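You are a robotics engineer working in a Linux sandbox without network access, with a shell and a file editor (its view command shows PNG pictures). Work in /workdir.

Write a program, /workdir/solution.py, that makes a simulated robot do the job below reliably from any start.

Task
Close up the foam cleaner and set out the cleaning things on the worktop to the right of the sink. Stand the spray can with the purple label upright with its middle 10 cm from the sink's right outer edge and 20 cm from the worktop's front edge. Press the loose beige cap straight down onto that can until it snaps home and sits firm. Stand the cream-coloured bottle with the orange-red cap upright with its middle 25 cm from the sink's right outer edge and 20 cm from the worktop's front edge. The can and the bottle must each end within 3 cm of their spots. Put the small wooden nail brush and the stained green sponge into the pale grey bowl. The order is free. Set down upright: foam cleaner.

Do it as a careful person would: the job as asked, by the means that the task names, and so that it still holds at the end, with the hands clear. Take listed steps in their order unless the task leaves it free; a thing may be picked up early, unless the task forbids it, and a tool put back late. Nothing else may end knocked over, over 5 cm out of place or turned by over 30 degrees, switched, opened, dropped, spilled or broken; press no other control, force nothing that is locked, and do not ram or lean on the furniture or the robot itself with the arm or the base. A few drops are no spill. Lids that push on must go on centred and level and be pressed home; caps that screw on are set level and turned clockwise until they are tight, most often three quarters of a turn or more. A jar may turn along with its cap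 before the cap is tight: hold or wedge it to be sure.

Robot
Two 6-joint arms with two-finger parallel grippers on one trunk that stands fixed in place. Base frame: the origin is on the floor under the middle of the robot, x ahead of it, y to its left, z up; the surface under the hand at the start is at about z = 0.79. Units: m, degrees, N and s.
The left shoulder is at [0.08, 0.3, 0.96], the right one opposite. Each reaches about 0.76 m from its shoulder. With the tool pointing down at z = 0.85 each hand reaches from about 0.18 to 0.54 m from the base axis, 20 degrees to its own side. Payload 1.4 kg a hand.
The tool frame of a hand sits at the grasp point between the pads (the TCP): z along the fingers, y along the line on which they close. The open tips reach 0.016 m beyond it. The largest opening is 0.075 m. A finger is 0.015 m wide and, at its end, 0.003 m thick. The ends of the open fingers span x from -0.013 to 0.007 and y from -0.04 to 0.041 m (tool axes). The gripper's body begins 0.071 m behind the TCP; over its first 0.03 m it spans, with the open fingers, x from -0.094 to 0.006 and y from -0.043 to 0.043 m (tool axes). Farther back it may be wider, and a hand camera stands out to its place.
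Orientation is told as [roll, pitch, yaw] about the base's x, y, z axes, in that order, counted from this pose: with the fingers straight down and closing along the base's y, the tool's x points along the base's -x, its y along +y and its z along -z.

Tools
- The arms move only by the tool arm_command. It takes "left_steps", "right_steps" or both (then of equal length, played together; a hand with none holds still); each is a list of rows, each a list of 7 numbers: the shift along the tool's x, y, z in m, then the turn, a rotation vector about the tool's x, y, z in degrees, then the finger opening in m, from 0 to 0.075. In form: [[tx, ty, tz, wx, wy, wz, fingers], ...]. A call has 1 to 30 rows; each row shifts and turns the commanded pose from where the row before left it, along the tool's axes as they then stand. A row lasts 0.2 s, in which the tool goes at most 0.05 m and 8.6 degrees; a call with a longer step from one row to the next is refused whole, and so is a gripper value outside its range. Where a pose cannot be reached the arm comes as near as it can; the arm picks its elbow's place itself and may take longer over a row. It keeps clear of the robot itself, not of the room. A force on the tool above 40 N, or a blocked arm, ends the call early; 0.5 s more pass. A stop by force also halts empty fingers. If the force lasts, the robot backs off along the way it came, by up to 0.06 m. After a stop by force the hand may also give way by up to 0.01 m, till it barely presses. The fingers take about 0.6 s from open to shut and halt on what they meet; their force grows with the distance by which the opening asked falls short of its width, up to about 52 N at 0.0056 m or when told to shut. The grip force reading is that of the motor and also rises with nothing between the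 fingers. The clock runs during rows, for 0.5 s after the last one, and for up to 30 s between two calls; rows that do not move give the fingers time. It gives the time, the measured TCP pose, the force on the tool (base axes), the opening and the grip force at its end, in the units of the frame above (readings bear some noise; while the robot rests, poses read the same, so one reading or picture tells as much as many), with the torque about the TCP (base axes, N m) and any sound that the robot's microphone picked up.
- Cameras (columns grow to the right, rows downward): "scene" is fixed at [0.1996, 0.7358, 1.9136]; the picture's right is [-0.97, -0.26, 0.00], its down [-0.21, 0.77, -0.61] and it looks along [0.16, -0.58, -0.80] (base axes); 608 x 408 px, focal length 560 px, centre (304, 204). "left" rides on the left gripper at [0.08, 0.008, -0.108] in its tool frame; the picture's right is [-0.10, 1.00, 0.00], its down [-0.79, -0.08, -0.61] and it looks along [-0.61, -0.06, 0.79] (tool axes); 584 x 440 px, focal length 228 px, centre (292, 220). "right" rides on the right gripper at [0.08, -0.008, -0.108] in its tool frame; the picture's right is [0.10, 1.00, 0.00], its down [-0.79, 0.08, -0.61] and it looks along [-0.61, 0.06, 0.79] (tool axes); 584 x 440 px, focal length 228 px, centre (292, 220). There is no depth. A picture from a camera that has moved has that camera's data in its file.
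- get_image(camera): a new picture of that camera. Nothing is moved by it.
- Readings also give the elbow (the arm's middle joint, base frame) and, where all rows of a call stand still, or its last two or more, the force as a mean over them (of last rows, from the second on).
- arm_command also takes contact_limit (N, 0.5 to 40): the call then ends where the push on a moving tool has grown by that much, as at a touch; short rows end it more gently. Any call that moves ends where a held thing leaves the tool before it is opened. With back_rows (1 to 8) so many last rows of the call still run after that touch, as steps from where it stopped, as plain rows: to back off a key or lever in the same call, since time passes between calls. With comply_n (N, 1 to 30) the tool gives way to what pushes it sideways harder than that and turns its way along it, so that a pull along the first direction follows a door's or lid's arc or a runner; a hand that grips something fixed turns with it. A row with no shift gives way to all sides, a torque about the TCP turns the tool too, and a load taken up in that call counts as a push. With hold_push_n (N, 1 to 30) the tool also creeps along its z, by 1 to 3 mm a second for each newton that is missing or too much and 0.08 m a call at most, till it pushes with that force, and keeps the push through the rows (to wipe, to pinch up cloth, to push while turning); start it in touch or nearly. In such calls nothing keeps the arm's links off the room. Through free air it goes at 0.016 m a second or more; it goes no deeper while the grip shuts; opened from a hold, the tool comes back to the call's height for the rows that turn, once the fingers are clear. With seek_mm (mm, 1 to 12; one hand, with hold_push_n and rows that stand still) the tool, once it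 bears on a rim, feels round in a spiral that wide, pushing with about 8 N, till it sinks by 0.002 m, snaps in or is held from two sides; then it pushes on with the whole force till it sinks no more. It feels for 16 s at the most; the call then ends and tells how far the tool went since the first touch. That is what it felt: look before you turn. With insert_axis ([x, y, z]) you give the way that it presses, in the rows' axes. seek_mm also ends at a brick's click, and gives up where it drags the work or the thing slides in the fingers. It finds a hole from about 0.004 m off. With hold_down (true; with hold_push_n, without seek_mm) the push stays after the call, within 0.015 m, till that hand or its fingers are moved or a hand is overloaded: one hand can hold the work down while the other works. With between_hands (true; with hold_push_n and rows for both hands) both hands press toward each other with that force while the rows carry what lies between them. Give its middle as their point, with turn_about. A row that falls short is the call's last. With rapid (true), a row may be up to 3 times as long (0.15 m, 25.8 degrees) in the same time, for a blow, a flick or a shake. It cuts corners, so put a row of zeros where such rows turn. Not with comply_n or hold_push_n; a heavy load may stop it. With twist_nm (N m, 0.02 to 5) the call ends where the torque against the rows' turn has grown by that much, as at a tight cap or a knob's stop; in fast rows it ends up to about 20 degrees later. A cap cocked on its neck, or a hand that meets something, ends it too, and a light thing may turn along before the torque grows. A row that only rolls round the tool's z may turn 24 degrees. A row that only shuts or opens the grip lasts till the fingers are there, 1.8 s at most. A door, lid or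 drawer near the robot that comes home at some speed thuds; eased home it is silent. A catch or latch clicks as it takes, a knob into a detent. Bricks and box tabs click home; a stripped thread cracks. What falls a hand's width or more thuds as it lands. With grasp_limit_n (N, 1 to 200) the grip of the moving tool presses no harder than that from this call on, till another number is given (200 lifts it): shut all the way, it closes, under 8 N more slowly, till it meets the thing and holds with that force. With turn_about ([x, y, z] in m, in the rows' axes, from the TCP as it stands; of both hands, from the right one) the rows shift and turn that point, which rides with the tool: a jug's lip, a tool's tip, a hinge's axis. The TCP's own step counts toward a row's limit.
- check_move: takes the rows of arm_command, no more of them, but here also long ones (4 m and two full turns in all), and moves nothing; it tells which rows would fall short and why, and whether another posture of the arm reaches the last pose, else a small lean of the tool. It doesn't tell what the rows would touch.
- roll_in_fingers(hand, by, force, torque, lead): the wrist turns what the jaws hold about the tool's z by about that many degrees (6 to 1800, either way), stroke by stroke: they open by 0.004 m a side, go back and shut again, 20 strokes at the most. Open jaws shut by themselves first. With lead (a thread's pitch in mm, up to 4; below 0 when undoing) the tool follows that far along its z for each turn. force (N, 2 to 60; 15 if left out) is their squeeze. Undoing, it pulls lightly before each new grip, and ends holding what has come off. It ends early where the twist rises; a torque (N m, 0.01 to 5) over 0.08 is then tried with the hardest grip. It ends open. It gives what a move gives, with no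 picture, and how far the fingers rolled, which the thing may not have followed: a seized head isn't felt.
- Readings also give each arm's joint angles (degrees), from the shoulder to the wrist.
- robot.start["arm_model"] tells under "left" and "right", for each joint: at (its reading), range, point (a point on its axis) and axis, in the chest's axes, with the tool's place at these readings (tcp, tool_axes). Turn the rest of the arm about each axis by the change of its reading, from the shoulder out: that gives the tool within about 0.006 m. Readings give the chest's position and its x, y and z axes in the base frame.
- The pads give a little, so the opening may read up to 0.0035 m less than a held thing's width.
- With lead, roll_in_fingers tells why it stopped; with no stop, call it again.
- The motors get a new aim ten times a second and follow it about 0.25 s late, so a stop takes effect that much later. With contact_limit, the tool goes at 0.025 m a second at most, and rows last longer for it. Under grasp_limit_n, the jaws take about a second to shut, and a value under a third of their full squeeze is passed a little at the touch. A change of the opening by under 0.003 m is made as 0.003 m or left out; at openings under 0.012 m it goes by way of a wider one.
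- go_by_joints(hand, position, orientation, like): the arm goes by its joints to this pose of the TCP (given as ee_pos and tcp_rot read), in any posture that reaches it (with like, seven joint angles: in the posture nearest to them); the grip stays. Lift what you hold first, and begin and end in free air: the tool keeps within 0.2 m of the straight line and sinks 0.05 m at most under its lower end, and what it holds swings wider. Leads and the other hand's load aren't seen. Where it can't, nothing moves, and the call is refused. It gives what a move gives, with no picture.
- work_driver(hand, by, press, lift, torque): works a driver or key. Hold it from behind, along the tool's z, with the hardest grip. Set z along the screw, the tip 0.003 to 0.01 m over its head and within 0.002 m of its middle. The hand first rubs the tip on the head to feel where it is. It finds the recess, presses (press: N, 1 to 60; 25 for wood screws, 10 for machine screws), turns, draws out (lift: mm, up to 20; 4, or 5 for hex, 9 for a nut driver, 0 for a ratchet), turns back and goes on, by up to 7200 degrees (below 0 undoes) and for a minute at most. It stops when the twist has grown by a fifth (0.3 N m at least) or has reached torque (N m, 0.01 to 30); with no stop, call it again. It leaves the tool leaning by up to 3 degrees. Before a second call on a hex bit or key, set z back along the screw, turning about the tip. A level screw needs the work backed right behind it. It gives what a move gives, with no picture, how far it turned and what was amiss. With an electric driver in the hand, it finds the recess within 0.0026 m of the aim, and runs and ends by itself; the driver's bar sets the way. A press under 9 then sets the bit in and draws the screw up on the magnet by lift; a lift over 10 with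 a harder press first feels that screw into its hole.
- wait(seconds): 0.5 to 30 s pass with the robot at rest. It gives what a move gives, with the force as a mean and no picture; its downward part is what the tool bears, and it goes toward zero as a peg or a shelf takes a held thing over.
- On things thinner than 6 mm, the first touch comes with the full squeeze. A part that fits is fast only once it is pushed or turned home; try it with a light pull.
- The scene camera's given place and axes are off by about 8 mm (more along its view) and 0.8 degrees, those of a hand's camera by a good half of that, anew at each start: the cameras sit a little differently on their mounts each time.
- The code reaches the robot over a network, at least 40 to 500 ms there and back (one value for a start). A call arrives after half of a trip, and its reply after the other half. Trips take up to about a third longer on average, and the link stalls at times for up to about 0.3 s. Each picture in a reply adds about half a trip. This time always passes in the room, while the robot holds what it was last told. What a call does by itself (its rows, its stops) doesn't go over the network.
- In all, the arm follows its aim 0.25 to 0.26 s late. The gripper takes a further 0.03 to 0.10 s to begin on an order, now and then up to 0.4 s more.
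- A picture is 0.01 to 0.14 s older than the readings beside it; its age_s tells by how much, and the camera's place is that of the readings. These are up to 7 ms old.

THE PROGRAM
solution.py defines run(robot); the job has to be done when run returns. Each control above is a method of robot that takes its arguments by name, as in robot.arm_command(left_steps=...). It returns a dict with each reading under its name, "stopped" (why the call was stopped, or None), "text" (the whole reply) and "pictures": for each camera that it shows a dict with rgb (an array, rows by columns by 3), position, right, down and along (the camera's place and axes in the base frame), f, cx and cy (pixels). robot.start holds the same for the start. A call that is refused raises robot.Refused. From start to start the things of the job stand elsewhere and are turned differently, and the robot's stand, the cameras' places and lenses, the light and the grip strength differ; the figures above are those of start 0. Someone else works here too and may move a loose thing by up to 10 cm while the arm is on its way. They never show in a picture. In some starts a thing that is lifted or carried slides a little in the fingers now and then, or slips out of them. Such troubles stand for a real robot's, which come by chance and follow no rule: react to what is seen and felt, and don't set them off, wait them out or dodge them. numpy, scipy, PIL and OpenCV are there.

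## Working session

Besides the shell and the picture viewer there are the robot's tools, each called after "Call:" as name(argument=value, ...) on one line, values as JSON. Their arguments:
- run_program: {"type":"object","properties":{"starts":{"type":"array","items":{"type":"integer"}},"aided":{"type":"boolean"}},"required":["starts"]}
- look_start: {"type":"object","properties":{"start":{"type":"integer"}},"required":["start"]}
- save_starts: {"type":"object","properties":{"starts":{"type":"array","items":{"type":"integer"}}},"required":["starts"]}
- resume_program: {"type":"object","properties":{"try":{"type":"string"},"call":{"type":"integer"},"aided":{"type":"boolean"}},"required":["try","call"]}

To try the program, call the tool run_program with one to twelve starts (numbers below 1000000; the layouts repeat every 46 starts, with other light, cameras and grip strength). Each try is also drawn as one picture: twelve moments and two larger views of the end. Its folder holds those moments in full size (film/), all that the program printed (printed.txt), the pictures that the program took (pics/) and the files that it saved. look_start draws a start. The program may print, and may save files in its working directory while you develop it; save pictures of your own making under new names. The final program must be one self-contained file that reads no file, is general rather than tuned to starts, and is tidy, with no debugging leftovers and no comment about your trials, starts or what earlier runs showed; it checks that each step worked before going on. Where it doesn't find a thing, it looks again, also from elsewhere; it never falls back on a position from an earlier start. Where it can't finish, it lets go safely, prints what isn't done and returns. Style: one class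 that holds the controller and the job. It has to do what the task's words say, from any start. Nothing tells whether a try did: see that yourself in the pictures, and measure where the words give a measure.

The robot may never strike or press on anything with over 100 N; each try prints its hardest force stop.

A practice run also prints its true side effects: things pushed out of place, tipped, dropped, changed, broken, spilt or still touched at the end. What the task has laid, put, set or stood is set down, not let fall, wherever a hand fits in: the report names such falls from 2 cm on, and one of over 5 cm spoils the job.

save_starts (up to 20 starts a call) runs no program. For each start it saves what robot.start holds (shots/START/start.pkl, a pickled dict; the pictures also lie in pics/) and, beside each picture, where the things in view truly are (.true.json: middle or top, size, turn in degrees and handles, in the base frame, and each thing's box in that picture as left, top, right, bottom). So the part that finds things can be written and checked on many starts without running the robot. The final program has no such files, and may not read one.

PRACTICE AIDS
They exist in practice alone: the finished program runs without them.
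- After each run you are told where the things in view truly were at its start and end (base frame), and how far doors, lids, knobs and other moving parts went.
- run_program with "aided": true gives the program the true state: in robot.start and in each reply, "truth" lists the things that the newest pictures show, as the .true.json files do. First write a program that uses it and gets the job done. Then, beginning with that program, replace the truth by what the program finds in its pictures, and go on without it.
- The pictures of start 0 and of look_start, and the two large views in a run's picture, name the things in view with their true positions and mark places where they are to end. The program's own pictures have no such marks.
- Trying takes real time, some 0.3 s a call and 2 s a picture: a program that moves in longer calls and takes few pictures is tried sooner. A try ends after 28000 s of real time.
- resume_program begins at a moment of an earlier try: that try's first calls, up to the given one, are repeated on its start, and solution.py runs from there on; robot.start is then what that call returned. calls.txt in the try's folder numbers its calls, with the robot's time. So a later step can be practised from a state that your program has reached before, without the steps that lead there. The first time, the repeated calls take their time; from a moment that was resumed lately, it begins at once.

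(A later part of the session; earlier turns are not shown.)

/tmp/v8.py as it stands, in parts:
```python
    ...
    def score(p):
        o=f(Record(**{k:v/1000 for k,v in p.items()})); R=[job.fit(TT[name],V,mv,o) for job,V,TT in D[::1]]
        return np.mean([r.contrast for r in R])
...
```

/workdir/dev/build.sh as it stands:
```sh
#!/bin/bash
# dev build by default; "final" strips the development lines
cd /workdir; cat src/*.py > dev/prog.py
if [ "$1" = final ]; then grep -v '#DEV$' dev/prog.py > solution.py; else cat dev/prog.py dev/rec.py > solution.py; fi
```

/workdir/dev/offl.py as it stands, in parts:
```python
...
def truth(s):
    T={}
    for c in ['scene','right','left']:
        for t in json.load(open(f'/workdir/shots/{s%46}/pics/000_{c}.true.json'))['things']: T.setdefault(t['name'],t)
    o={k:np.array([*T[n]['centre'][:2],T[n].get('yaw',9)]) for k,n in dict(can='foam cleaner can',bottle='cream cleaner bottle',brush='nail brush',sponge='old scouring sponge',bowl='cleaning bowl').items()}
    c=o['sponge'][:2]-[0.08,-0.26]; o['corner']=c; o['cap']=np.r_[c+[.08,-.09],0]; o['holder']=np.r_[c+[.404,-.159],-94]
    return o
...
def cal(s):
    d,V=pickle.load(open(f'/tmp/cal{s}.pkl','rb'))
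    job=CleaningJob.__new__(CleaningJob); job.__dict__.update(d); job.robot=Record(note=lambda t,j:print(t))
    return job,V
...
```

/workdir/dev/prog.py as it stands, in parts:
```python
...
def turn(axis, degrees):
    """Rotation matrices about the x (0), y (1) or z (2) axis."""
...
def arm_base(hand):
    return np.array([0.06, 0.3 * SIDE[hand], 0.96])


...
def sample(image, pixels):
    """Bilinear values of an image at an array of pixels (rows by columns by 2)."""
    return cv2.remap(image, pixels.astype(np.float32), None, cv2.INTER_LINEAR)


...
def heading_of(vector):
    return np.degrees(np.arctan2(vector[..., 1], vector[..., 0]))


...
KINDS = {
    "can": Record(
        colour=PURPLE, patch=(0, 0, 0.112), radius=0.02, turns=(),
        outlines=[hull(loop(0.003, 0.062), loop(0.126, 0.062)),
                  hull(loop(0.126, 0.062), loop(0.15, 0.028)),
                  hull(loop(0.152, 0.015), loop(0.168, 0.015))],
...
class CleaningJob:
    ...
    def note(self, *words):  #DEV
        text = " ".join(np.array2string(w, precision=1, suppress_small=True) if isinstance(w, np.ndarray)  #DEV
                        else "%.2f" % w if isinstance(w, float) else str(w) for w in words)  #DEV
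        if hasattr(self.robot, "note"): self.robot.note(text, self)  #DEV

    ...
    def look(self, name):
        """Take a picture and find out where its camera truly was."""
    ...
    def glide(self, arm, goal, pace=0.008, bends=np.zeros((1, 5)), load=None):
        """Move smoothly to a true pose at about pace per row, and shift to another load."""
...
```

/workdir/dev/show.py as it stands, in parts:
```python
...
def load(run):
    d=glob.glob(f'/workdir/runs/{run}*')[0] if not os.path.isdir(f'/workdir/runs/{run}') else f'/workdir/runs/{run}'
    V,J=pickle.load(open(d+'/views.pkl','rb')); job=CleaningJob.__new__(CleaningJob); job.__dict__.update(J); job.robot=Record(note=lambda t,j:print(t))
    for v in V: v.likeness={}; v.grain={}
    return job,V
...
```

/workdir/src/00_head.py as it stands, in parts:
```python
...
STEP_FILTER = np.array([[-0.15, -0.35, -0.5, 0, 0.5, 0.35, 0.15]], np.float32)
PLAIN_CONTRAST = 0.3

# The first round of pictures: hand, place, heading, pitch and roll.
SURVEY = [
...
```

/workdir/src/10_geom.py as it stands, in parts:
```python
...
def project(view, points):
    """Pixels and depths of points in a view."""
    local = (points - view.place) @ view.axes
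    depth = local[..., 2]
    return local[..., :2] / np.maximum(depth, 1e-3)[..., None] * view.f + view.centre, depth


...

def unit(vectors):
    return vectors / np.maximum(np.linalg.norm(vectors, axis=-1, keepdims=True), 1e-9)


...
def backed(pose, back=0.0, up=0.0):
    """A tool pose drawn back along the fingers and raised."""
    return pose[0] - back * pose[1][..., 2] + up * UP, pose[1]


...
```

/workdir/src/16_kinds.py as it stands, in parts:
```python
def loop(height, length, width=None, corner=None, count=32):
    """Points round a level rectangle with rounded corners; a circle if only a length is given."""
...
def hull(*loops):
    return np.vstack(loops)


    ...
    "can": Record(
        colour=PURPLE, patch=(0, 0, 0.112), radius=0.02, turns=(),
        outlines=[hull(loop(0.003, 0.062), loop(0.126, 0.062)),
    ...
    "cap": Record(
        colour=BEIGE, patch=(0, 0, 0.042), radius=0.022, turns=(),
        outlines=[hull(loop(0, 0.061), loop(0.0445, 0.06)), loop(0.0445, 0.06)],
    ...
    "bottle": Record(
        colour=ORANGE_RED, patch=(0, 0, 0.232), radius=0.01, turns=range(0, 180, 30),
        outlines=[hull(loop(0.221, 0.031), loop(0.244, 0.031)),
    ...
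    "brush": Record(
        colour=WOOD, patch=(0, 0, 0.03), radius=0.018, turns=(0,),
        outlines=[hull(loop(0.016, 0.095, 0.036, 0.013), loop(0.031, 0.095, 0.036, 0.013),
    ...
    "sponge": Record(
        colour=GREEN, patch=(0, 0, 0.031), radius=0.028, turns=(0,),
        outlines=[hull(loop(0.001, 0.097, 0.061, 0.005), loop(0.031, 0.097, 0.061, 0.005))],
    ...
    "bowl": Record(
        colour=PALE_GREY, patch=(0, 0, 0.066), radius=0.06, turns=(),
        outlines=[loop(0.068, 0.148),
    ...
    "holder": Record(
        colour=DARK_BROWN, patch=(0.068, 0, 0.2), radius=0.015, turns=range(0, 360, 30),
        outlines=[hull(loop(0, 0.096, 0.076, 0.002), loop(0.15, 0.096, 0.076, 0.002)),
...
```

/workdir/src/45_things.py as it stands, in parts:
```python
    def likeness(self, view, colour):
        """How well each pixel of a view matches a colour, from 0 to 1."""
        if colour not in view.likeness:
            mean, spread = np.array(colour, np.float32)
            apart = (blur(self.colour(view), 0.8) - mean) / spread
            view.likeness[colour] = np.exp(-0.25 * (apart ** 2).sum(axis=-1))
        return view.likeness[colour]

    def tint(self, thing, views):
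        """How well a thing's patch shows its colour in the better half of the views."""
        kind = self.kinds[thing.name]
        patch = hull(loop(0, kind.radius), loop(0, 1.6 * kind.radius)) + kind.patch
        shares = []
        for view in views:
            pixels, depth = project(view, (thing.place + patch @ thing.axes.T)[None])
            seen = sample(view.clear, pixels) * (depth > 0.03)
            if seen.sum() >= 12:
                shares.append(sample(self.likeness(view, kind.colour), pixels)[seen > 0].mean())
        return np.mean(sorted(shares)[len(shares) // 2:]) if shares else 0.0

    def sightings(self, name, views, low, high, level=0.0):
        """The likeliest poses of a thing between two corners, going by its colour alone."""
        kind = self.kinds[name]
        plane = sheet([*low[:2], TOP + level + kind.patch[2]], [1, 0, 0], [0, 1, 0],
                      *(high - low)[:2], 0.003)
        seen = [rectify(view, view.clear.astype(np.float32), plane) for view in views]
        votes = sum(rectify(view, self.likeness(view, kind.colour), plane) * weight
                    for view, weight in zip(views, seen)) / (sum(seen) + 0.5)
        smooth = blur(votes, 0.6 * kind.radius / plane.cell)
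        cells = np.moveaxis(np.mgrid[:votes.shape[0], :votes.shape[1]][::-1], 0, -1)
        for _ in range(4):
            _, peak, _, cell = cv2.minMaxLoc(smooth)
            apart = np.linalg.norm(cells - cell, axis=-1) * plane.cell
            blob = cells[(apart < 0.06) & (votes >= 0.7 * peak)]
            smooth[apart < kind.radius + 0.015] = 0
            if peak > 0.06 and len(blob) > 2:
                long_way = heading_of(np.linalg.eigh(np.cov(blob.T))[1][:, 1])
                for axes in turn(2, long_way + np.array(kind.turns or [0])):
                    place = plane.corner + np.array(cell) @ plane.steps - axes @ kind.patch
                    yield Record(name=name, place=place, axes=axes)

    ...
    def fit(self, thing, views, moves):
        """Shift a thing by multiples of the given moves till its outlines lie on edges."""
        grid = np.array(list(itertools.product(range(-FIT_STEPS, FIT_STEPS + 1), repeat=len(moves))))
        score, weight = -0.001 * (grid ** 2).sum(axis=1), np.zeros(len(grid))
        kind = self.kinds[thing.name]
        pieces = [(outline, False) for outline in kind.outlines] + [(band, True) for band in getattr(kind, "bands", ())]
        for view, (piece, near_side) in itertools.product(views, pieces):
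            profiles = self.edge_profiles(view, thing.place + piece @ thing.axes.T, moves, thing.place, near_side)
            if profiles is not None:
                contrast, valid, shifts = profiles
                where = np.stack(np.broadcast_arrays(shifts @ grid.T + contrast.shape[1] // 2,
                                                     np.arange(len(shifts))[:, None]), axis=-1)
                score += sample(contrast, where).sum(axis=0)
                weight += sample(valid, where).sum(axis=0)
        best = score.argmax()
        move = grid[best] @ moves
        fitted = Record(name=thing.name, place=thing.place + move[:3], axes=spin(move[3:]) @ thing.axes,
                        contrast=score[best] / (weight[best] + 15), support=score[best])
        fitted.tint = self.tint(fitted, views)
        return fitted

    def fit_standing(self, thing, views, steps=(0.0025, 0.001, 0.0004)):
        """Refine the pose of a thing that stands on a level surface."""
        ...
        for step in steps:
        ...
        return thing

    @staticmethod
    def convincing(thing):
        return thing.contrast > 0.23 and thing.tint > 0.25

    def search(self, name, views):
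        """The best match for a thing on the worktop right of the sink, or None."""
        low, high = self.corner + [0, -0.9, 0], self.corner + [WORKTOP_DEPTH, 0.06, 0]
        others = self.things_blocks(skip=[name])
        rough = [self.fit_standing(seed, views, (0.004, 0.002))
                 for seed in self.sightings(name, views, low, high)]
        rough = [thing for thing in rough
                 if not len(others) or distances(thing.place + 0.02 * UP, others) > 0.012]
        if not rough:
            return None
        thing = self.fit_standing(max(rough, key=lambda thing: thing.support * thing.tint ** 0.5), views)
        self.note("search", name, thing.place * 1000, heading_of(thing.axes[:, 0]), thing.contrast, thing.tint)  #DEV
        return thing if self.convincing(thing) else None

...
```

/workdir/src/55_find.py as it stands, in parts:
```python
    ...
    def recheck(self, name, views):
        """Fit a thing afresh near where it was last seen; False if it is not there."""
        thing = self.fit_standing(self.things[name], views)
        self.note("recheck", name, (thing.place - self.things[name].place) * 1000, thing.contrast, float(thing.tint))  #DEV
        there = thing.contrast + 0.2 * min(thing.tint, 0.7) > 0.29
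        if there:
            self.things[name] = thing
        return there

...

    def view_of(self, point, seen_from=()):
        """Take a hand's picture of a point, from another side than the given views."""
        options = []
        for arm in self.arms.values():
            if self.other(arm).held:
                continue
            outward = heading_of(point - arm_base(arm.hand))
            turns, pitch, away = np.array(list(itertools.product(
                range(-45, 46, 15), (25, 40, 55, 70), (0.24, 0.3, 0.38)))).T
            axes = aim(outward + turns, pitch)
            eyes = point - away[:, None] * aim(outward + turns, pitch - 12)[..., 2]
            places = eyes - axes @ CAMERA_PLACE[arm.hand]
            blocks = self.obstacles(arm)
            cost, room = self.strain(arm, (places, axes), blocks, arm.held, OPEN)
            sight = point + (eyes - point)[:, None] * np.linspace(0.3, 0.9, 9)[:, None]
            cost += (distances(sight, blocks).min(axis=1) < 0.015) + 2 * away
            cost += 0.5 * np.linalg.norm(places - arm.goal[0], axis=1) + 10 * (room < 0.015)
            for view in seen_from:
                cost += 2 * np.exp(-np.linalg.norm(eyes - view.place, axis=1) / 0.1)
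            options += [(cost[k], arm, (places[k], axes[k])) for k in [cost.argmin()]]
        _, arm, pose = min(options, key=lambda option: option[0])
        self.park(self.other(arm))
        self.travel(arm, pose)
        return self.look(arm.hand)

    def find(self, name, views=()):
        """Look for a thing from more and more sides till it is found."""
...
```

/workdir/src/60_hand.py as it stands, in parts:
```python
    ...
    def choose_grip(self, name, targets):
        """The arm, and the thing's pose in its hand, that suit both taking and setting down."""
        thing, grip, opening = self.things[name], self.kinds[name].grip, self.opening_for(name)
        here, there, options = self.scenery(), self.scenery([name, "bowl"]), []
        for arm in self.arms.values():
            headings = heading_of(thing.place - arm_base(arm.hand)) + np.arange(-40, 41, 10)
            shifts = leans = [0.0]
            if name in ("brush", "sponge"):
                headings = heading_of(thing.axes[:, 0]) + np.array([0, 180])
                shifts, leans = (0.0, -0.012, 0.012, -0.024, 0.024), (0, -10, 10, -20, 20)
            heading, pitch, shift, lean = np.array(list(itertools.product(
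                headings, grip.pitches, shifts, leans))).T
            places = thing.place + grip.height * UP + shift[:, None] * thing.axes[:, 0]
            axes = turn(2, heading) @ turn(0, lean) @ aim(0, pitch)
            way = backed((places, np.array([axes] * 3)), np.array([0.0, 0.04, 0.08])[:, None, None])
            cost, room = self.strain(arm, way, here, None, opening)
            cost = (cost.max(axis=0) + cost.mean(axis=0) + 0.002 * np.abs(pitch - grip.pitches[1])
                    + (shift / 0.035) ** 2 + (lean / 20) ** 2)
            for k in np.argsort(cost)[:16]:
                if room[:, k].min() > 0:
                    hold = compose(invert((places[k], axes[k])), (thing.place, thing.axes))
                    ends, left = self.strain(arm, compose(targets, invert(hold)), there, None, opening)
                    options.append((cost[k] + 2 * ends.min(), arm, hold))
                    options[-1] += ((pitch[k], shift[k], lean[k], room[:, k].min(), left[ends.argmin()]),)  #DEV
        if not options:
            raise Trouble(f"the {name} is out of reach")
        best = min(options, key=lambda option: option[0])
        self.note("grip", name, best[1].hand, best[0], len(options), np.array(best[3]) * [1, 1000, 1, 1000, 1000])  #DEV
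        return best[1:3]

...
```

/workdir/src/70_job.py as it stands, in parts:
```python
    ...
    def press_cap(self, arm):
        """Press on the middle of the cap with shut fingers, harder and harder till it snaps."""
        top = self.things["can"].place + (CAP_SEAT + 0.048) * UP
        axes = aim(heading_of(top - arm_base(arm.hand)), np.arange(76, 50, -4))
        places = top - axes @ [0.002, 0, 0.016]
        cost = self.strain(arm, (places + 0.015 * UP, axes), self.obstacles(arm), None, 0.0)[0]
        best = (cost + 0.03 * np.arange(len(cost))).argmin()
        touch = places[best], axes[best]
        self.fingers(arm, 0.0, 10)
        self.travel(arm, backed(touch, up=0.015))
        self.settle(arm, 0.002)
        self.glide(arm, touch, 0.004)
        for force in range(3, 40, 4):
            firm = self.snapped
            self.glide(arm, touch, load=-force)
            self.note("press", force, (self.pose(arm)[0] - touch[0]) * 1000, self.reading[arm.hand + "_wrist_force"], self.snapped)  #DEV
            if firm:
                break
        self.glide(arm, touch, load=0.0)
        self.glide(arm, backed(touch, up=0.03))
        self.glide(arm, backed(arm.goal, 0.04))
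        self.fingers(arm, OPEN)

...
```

View /tmp/m.png

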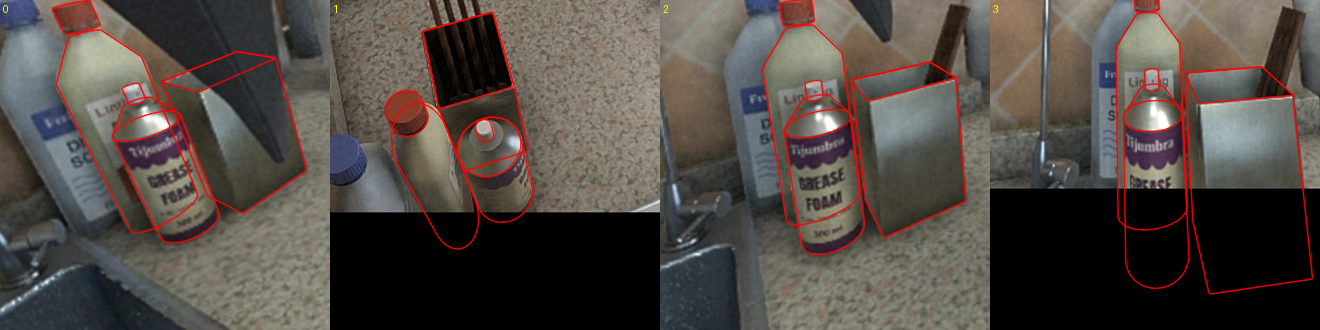

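```bash
cd /workdir; python3 - <<'E'
p='src/45_things.py'; s=open(p).read()
s=s.replace("score, weight = -0.001 * (grid ** 2).sum(axis=1), np.zeros(len(grid))","score, weight, count = -0.001 * (grid ** 2).sum(axis=1), np.zeros(len(grid)), 0")
s=s.replace("                weight += sample(valid, where).sum(axis=0)\n","                weight += sample(valid, where).sum(axis=0)\n                count += len(shifts)\n")
s=s.replace("support=score[best])","support=score[best],\n                        seen=weight[best] / max(count, 1))")
open(p,'w').write(s)
p='src/60_hand.py'; s=open(p).read()
s=s.replace('''            headings = heading_of(thing.place - arm_base(arm.hand)) + np.arange(-40, 41, 10)
            shifts = leans = [0.0]
''','''            headings = heading_of(thing.place - arm_base(arm.hand)) + np.arange(-45, 46, 5)
            shifts, leans = (0.0, -0.008) if name == "can" else (0.0,), (0,)
''')
s=s.replace("shift[:, None] * thing.axes[:, 0]","shift[:, None] * turn(2, heading)[..., 0]")
s=s.replace("if room[:, k].min() > 0:","if room[:, k].min() > -0.002:")
open(p,'w').write(s)
E
bash dev/build.sh; cd dev; python3 fake.py 5 | grep "can\|travel" | sed -n 7,14p | cut -c1-120
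cat > t_there.py <<'E'
from show import *
import re,collections,copy
R=np.random.default_rng(0); S=collections.defaultdict(list)
for run in sys.argv[1:]:
    job,V=load(run); job.robot=Record(); N=open(f'../runs/{run}/notes.txt').read()
    todo=[(int(m[1]),m[2]) for m in re.finditer(r'\|(\d+) recheck (\w+)',N)]+[(k,n) for k,v in enumerate(V) if v.name=='scene' and k>10 for n in v.things]
    for k,n in todo:
        v=V[k]; 
        if n not in v.things: continue
        job.kinds=dict(KINDS)
        if n=='can' and 'cap' not in v.things and not any(a.held for a in v.arms.values()): job.kinds['can']=KINDS['capped can']
        t=v.things[n]; key=('scene' if v.name=='scene' else 'held' if any(a.held for a in v.arms.values()) else 'hand',n)
        st=(0.001,) if v.name=='scene' else (0.0025,0.001,0.0004)
        f=job.fit_standing(t,[v],st); S[key+('T',)].append((f.contrast,f.tint,f.seen))
        a=R.uniform(0,6.3); u=copy.copy(t); u.place=t.place+R.uniform(.04,.1)*np.array([np.cos(a),np.sin(a),0])
        f=job.fit_standing(u,[v],st); S[key+('F',)].append((f.contrast,f.tint,f.seen))
pickle.dump(dict(S),open('/tmp/there.pkl','wb'))
for k in sorted(S):
    A=np.array(S[k]); B=A[A[:,2]>.5] if k[0]=='scene' else A
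    if len(B): print(k,len(A),len(B),'con',np.percentile(B[:,0],[0,10,50,90,100]).round(2),'tint',np.percentile(B[:,1],[0,10,50,90,100]).round(2),'seen',np.percentile(A[:,2],[0,50]).round(2))
E
python3 t_there.py 010_start{0,1,6,11,39}
```

```text
travel right [ 210. -520. 1030.] room [49.9 49.9 51.1]
travel left [623.4 187.6 928.1] room [51.1 36.1 36.1]
gripped can 62.00 0.10
travel left [463.5 114.6 894. ] room [ 3.4  3.4 48. ]
release can [470. 110. 788.] 0.00
stood can 0.00
travel left [316.5 136.9 889.6] room [36.6 36.6 42.9]
travel left [ 470.  110. 1009.] room [32.3 21.3 24.9]
('hand', 'bottle', 'F') 16 16 con [-0.    0.05  0.12  0.18  0.21] tint [0.   0.   0.   0.14 0.34] seen [0.35 0.45]
('hand', 'bottle', 'T') 16 16 con [0.35 0.36 0.38 0.4  0.42] tint [0.18 0.28 0.59 0.84 0.93] seen [0.44 0.49]
('hand', 'brush', 'F') 12 12 con [0.03 0.08 0.14 0.19 0.2 ] tint [0.   0.   0.   0.17 0.23] seen [0.63 0.93]
('hand', 'brush', 'T') 12 12 con [0.42 0.42 0.43 0.44 0.45] tint [0.55 0.56 0.8  0.92 0.94] seen [1. 1.]
('hand', 'can', 'F') 24 24 con [0.1  0.13 0.18 0.26 0.3 ] tint [0.   0.   0.   0.39 0.84] seen [0.09 0.66]
('hand', 'can', 'T') 24 24 con [0.34 0.38 0.41 0.42 0.42] tint [0.   0.   0.46 0.55 0.57] seen [0.66 0.8 ]
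('hand', 'cap', 'F') 22 22 con [0.05 0.08 0.11 0.18 0.27] tint [0.   0.   0.04 0.57 0.79] seen [0.58 0.95]
('hand', 'cap', 'T') 22 22 con [0.2  0.23 0.26 0.38 0.39] tint [0.67 0.73 0.85 0.91 0.93] seen [0.89 1.  ]
('hand', 'sponge', 'F') 15 15 con [0.1  0.12 0.16 0.22 0.26] tint [0.   0.   0.   0.76 0.89] seen [0.28 0.88]
('hand', 'sponge', 'T') 15 15 con [0.4  0.41 0.44 0.47 0.48] tint [0.64 0.71 0.84 0.92 0.93] seen [0.84 1.  ]
('held', 'bowl', 'F') 9 9 con [0.03 0.07 0.11 0.13 0.13] tint [0.11 0.15 0.22 0.42 0.69] seen [0.2  0.58]
('held', 'bowl', 'T') 9 9 con [0.26 0.28 0.3  0.33 0.34] tint [0.02 0.08 0.4  0.71 0.79] seen [0.58 0.77]
('held', 'can', 'F') 8 8 con [0.12 0.12 0.15 0.21 0.24] tint [0. 0. 0. 0. 0.] seen [0.19 0.43]
('held', 'can', 'T') 8 8 con [0.36 0.37 0.4  0.43 0.43] tint [0. 0. 0. 0. 0.] seen [0.41 0.49]
('scene', 'bottle', 'F') 32 32 con [0.1  0.19 0.24 0.28 0.31] tint [0.   0.   0.   0.01 0.01] seen [1. 1.]
('scene', 'bottle', 'T') 32 32 con [0.3  0.37 0.4  0.41 0.42] tint [0.28 0.3  0.44 0.59 0.65] seen [1. 1.]
('scene', 'bowl', 'F') 32 28 con [0.07 0.09 0.16 0.25 0.31] tint [0.   0.02 0.13 0.34 0.51] seen [0.2  0.87]
('scene', 'bowl', 'T') 32 28 con [0.24 0.29 0.34 0.37 0.39] tint [0.   0.   0.01 0.67 0.84] seen [0.19 0.82]
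('scene', 'brush', 'F') 11 5 con [0.02 0.03 0.08 0.09 0.1 ] tint [0. 0. 0. 0. 0.] seen [0.  0.4]
('scene', 'brush', 'T') 11 5 con [0.22 0.24 0.28 0.31 0.32] tint [0.73 0.75 0.84 0.9  0.93] seen [0.   0.29]
('scene', 'can', 'F') 32 27 con [0.04 0.08 0.14 0.24 0.34] tint [0.   0.   0.   0.01 0.27] seen [0.14 0.78]
('scene', 'can', 'T') 32 28 con [0.3  0.36 0.4  0.43 0.44] tint [0.   0.   0.   0.03 0.05] seen [0.27 0.81]
('scene', 'cap', 'F') 24 16 con [0.07 0.07 0.1  0.17 0.23] tint [0.   0.01 0.02 0.06 0.22] seen [0. 1.]
('scene', 'cap', 'T') 24 16 con [0.26 0.28 0.3  0.32 0.32] tint [0.34 0.58 0.77 0.87 0.9 ] seen [0. 1.]
('scene', 'holder', 'F') 32 32 con [0.08 0.13 0.22 0.27 0.31] tint [0.   0.   0.   0.02 0.22] seen [0.77 1.  ]
('scene', 'holder', 'T') 32 32 con [0.24 0.25 0.43 0.45 0.46] tint [0.11 0.18 0.31 0.41 0.51] seen [1. 1.]
('scene', 'sponge', 'F') 11 6 con [0.09 0.12 0.16 0.22 0.25] tint [0.   0.   0.05 0.44 0.45] seen [0.03 1.  ]
('scene', 'sponge', 'T') 11 8 con [0.29 0.29 0.42 0.44 0.45] tint [0.85 0.88 0.91 0.93 0.93] seen [0.  0.6]
```

```bash
cd /workdir; python3 - <<'E'
p='src/16_kinds.py'; s=open(p).read()
s=s.replace("patch=(0, 0, 0.112), radius=0.02, turns=(),","patch=(0, 0, 0.112), radius=0.02, ring=0.06, contrast=0.4, turns=(),")
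s=s.replace("radius=0.022, turns=(),","radius=0.022, ring=0.04, contrast=0.28, turns=(),")
s=s.replace("radius=0.01, turns=range(0, 180, 30),","radius=0.01, ring=0.024, contrast=0.38,\n        turns=range(0, 180, 30),")
s=s.replace("radius=0.018, turns=(0,),","radius=0.018, ring=0.03, contrast=0.41, turns=(0,),")
s=s.replace("radius=0.028, turns=(0,),","radius=0.028, ring=0.05, contrast=0.42, turns=(0,),")
s=s.replace("radius=0.06, turns=(),","radius=0.06, ring=0.136, contrast=0.32, turns=(),")
s=s.replace("radius=0.015, turns=range(0, 360, 30),","radius=0.015, ring=0.024, contrast=0.4,\n        turns=range(0, 360, 30),")
open(p,'w').write(s)
p='src/45_things.py'; s=open(p).read()
a=s.index("    def tint("); b=s.index("    def sightings(")
s=s[:a]+'''    def tint(self, thing, views):
        """How well the better half of a thing's patch shows its colour in the better views."""
        kind = self.kinds[thing.name]
        patch = hull(loop(0, kind.ring), loop(0, 0.9 * kind.ring)) + kind.patch
        shares = []
        for view in views:
            pixels, depth = project(view, (thing.place + patch @ thing.axes.T)[None])
            seen = sample(view.clear, pixels) * (depth > 0.03)
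            if seen.sum() >= 12:
                shares.append(better_half(sample(self.likeness(view, kind.colour), pixels)[seen > 0]))
        return better_half(shares) if shares else 0.0

'''+s[b:]
s=s.replace('''        fitted.tint = self.tint(fitted, views)
''','''        fitted.tint = self.tint(fitted, views)
        fitted.sureness = fitted.contrast / kind.contrast + 0.4 * fitted.tint
''')
s=s.replace('''    @staticmethod
    def convincing(thing):
        return thing.contrast > 0.23 and thing.tint > 0.25

''','')
s=s.replace("return thing if self.convincing(thing) else None","return thing if thing.sureness > 0.95 and thing.tint > 0.3 else None")
s=s.replace("thing.contrast, thing.tint)  #DEV","thing.contrast, float(thing.tint), thing.sureness)  #DEV")
open(p,'w').write(s)
p='src/10_geom.py'; s=open(p).read()
s=s.replace("def unit(vectors):","def better_half(values):\n    return np.sort(values)[len(values) // 2:].mean()\n\n\ndef unit(vectors):")
open(p,'w').write(s)
p='src/55_find.py'; s=open(p).read()
a=s.index("        there = thing.contrast"); b=s.index("    def view_of(")
s=s[:a]+'''        if thing.sureness > SURE:
            self.things[name] = thing
        return thing.sureness > SURE

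    def glance(self):
        """See in the scene camera whether anything has left its place, and find it again."""
        view = self.look("scene")
        for name in list(self.things):
            thing = self.fit_standing(self.things[name], [view], (0.001,))
            if thing.seen > 0.6 and thing.sureness < SURE:
                self.note("GONE", name, thing.contrast, float(thing.tint), thing.seen)  #DEV
                with contextlib.suppress(Trouble):
                    self.find(name)

'''+s[b:]
s=s.replace("thing.contrast, float(thing.tint))  #DEV","thing.contrast, float(thing.tint), thing.sureness)  #DEV")
open(p,'w').write(s)
p='src/00_head.py'; s=open(p).read()
s=s.replace("PLAIN_CONTRAST = 0.3\n","PLAIN_CONTRAST = 0.3\nSURE = 0.85\n")
open(p,'w').write(s)
p='src/70_job.py'; s=open(p).read()
s=s.replace("firm = self.snapped\n","firm = self.snapped and force > 12\n")
s=s.replace('''        self.glide(arm, backed(touch, up=0.03))
        self.glide(arm, backed(arm.goal, 0.04))
''','''        self.glide(arm, backed(touch, 0.02, 0.015))
''')
open(p,'w').write(s)
E
bash dev/build.sh; cd dev; sed -i 's/(f.contrast,f.tint,f.seen)/(f.sureness,f.tint,f.seen)/' t_there.py; python3 t_there.py 010_start{0,1,6,11,39} | cut -c1-110 | sed "s/[(',)]//g" &
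sed -i "s/job.__dict__.update(d);/job.__dict__.update(d); job.kinds=dict(KINDS);/" offl.py; cat > t_search.py <<'E'
from offl import *
for s in map(int,sys.argv[1:]):
    job,V=cal(s); T=truth(s); job.robot=Record(); job.things={}; o='%2d'%s
    for name in ("can", "bottle", "holder", "bowl", "brush", "sponge", "cap"):
        f=job.search(name,V)
        if f is None: o+=' | %s NONE'%name; continue
        job.things[name]=f
        e=(f.place[:2]-job.corner[:2]+T['corner']-T[name][:2])*1000; dy=(heading_of(f.axes[:,0])-T[name][2]+90)%180-90
        o+=' |%.0f %.0f %s s%.2f t%.2f'%(*e,'%.0f'%dy if KINDS[name].turns else '',f.sureness,f.tint)
    print(o,flush=True)
E
python3 t_search.py 1 3 5 6 11 14 16 34 35 39 40 42 > /tmp/o2; wait; cat /tmp/o2
```

```text
hand bottle F 16 16 con [-0.    0.14  0.31  0.6   0.73] tint [0.   0.   0.   0.27 0.62] seen [0.35 0
hand bottle T 16 16 con [1.19 1.2  1.32 1.41 1.49] tint [0.45 0.58 0.87 0.94 0.95] seen [0.44 0.49]
hand brush F 12 12 con [0.08 0.19 0.38 0.53 0.56] tint [0.   0.   0.   0.41 0.46] seen [0.63 0.93]
hand brush T 12 12 con [1.26 1.3  1.4  1.44 1.45] tint [0.59 0.61 0.89 0.96 0.98] seen [1. 1.]
hand can F 24 24 con [0.26 0.31 0.48 0.86 1.  ] tint [0.   0.   0.01 0.71 0.85] seen [0.09 0.66]
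hand can T 24 24 con [1.05 1.11 1.25 1.38 1.39] tint [0.14 0.37 0.64 0.86 0.91] seen [0.66 0.8 ]
hand cap F 22 22 con [0.34 0.4  0.54 0.71 0.95] tint [0.   0.   0.06 0.77 0.91] seen [0.58 0.95]
hand cap T 22 22 con [1.05 1.15 1.29 1.71 1.75] tint [0.76 0.84 0.9  0.94 0.95] seen [0.89 1.  ]
hand sponge F 15 15 con [0.28 0.28 0.44 0.88 0.94] tint [0.   0.   0.01 0.92 0.95] seen [0.28 0.88]
hand sponge T 15 15 con [1.3  1.33 1.42 1.52 1.54] tint [0.83 0.88 0.95 0.98 0.99] seen [0.84 1.  ]
held bowl F 9 9 con [0.26 0.39 0.48 0.55 0.58] tint [0.23 0.25 0.39 0.51 0.56] seen [0.2  0.58]
held bowl T 9 9 con [1.01 1.02 1.18 1.25 1.34] tint [0.24 0.31 0.52 0.72 0.76] seen [0.58 0.77]
held can F 8 8 con [0.3  0.31 0.38 0.62 0.64] tint [0.   0.   0.01 0.14 0.38] seen [0.19 0.43]
held can T 8 8 con [0.98 1.04 1.19 1.41 1.43] tint [0.2  0.27 0.51 0.87 0.88] seen [0.41 0.49]
scene bottle F 32 32 con [0.25 0.51 0.62 0.73 0.82] tint [0.   0.   0.   0.01 0.02] seen [1. 1.]
scene bottle T 32 32 con [1.08 1.24 1.32 1.41 1.43] tint [0.47 0.52 0.73 0.85 0.88] seen [1. 1.]
scene bowl F 32 28 con [0.26 0.45 0.64 0.89 0.98] tint [0.05 0.09 0.21 0.7  0.79] seen [0.2  0.87]
scene bowl T 32 28 con [0.92 1.   1.16 1.37 1.38] tint [0.05 0.07 0.21 0.81 0.89] seen [0.19 0.82]
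scene brush F 11 5 con [0.05 0.07 0.2  0.22 0.23] tint [0. 0. 0. 0. 0.] seen [0.  0.4]
scene brush T 11 5 con [0.92 0.97 1.06 1.13 1.16] tint [0.91 0.91 0.96 0.97 0.98] seen [0.   0.29]
scene can F 32 27 con [0.09 0.19 0.38 0.61 0.84] tint [0.   0.   0.   0.03 0.29] seen [0.14 0.78]
scene can T 32 28 con [0.89 1.05 1.14 1.24 1.26] tint [0.13 0.25 0.42 0.49 0.56] seen [0.27 0.81]
scene cap F 24 16 con [0.25 0.29 0.42 0.61 0.84] tint [0.   0.01 0.04 0.11 0.45] seen [0. 1.]
scene cap T 24 16 con [1.13 1.36 1.42 1.5  1.51] tint [0.53 0.83 0.9  0.94 0.95] seen [0. 1.]
scene holder F 32 32 con [0.21 0.33 0.56 0.7  0.78] tint [0.   0.   0.   0.03 0.52] seen [0.77 1.  ]
scene holder T 32 32 con [0.81 0.84 1.25 1.35 1.39] tint [0.24 0.29 0.49 0.62 0.74] seen [1. 1.]
scene sponge F 11 6 con [0.37 0.37 0.5  0.72 0.81] tint [0.01 0.01 0.19 0.79 0.84] seen [0.03 1.  ]
scene sponge T 11 8 con [1.07 1.08 1.39 1.45 1.46] tint [0.97 0.97 0.98 0.99 0.99] seen [0.  0.6]
 1 |2 0  s1.61 t0.94 |4 -1 2 s1.34 t0.97 |2 -1 -2 s1.26 t0.49 |3 -4  s1.62 t0.89 |1 -3 0 s1.65 t0.97 |2 -2 -1 s1.72 t0.99 |1 -1  s1.70 t0.97
 3 | can NONE |1 1 -1 s1.52 t0.96 |3 2 -3 s1.34 t0.45 |2 2  s1.59 t0.93 |3 2 0 s1.65 t0.98 |3 2 -0 s1.70 t0.99 |3 1  s1.61 t0.94
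 5 |2 1  s1.08 t0.31 |1 0 7 s1.32 t0.94 |2 1 0 s1.47 t0.78 |2 2  s1.64 t0.87 |3 2 -1 s1.65 t0.98 |3 1 0 s1.77 t0.99 |3 1  s1.63 t0.88
 6 |1 -0  s1.52 t0.93 |-1 0 -2 s1.41 t0.92 |-1 1 -3 s1.32 t0.57 |-0 1  s1.53 t0.87 |1 1 0 s1.61 t0.98 |1 1 -0 s1.72 t0.99 |0 0  s1.66 t0.97
11 |2 1  s1.39 t0.67 |2 0 7 s1.44 t0.96 |1 1 -1 s1.23 t0.62 |2 0  s1.58 t0.91 |2 -0 -2 s1.40 t0.98 |2 0 -1 s1.71 t0.99 |1 1  s1.59 t0.95
14 |-5 1  s1.40 t0.52 |-5 1 6 s1.35 t0.92 |-7 1 -1 s1.39 t0.74 |-5 7  s1.61 t0.91 |-3 6 -0 s1.64 t0.97 |-3 4 -0 s1.78 t0.99 |-2 2  s1.74 t0.94
16 |3 -3  s1.34 t0.54 |6 -3 14 s1.31 t0.94 |2 -4 -0 s1.28 t0.66 |4 -5  s1.57 t0.96 |2 -5 1 s1.65 t0.97 |2 -4 -0 s1.73 t0.99 |2 -4  s1.63 t0.96
34 |-2 2  s1.52 t0.87 |-3 2 0 s1.53 t0.96 |-1 2 -2 s1.32 t0.58 |-1 2  s1.60 t0.95 |-1 2 1 s1.62 t0.96 |-2 1 0 s1.74 t0.99 |-2 2  s1.71 t0.96
35 |-2 1  s1.37 t0.57 |-2 -0 6 s1.34 t0.96 |-2 0 1 s1.39 t0.72 |-2 1  s1.67 t0.92 |-3 1 -0 s1.66 t0.97 |-2 1 0 s1.76 t0.99 |-3 0  s1.77 t0.93
39 |2 -0  s1.35 t0.53 |1 0 0 s1.44 t0.95 |1 1 -0 s1.33 t0.50 |2 0  s1.58 t0.91 |3 -0 0 s1.61 t0.95 |3 -0 -1 s1.74 t0.99 |3 -0  s1.57 t0.92
40 |-4 1  s1.59 t0.87 |-3 -0 9 s1.24 t0.94 |-4 1 3 s1.44 t0.82 |-4 3  s1.65 t0.86 |-2 4 -1 s1.64 t0.97 |-2 3 -0 s1.73 t0.99 |-2 2  s1.71 t0.94
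42 |1 -4  s1.48 t0.88 |1 -4 -0 s1.48 t0.96 |1 -5 -1 s1.22 t0.50 |1 -5  s1.53 t0.92 |1 -4 -0 s1.62 t0.99 |2 -4 -0 s1.72 t0.99 |1 -4  s1.64 t0.94
```

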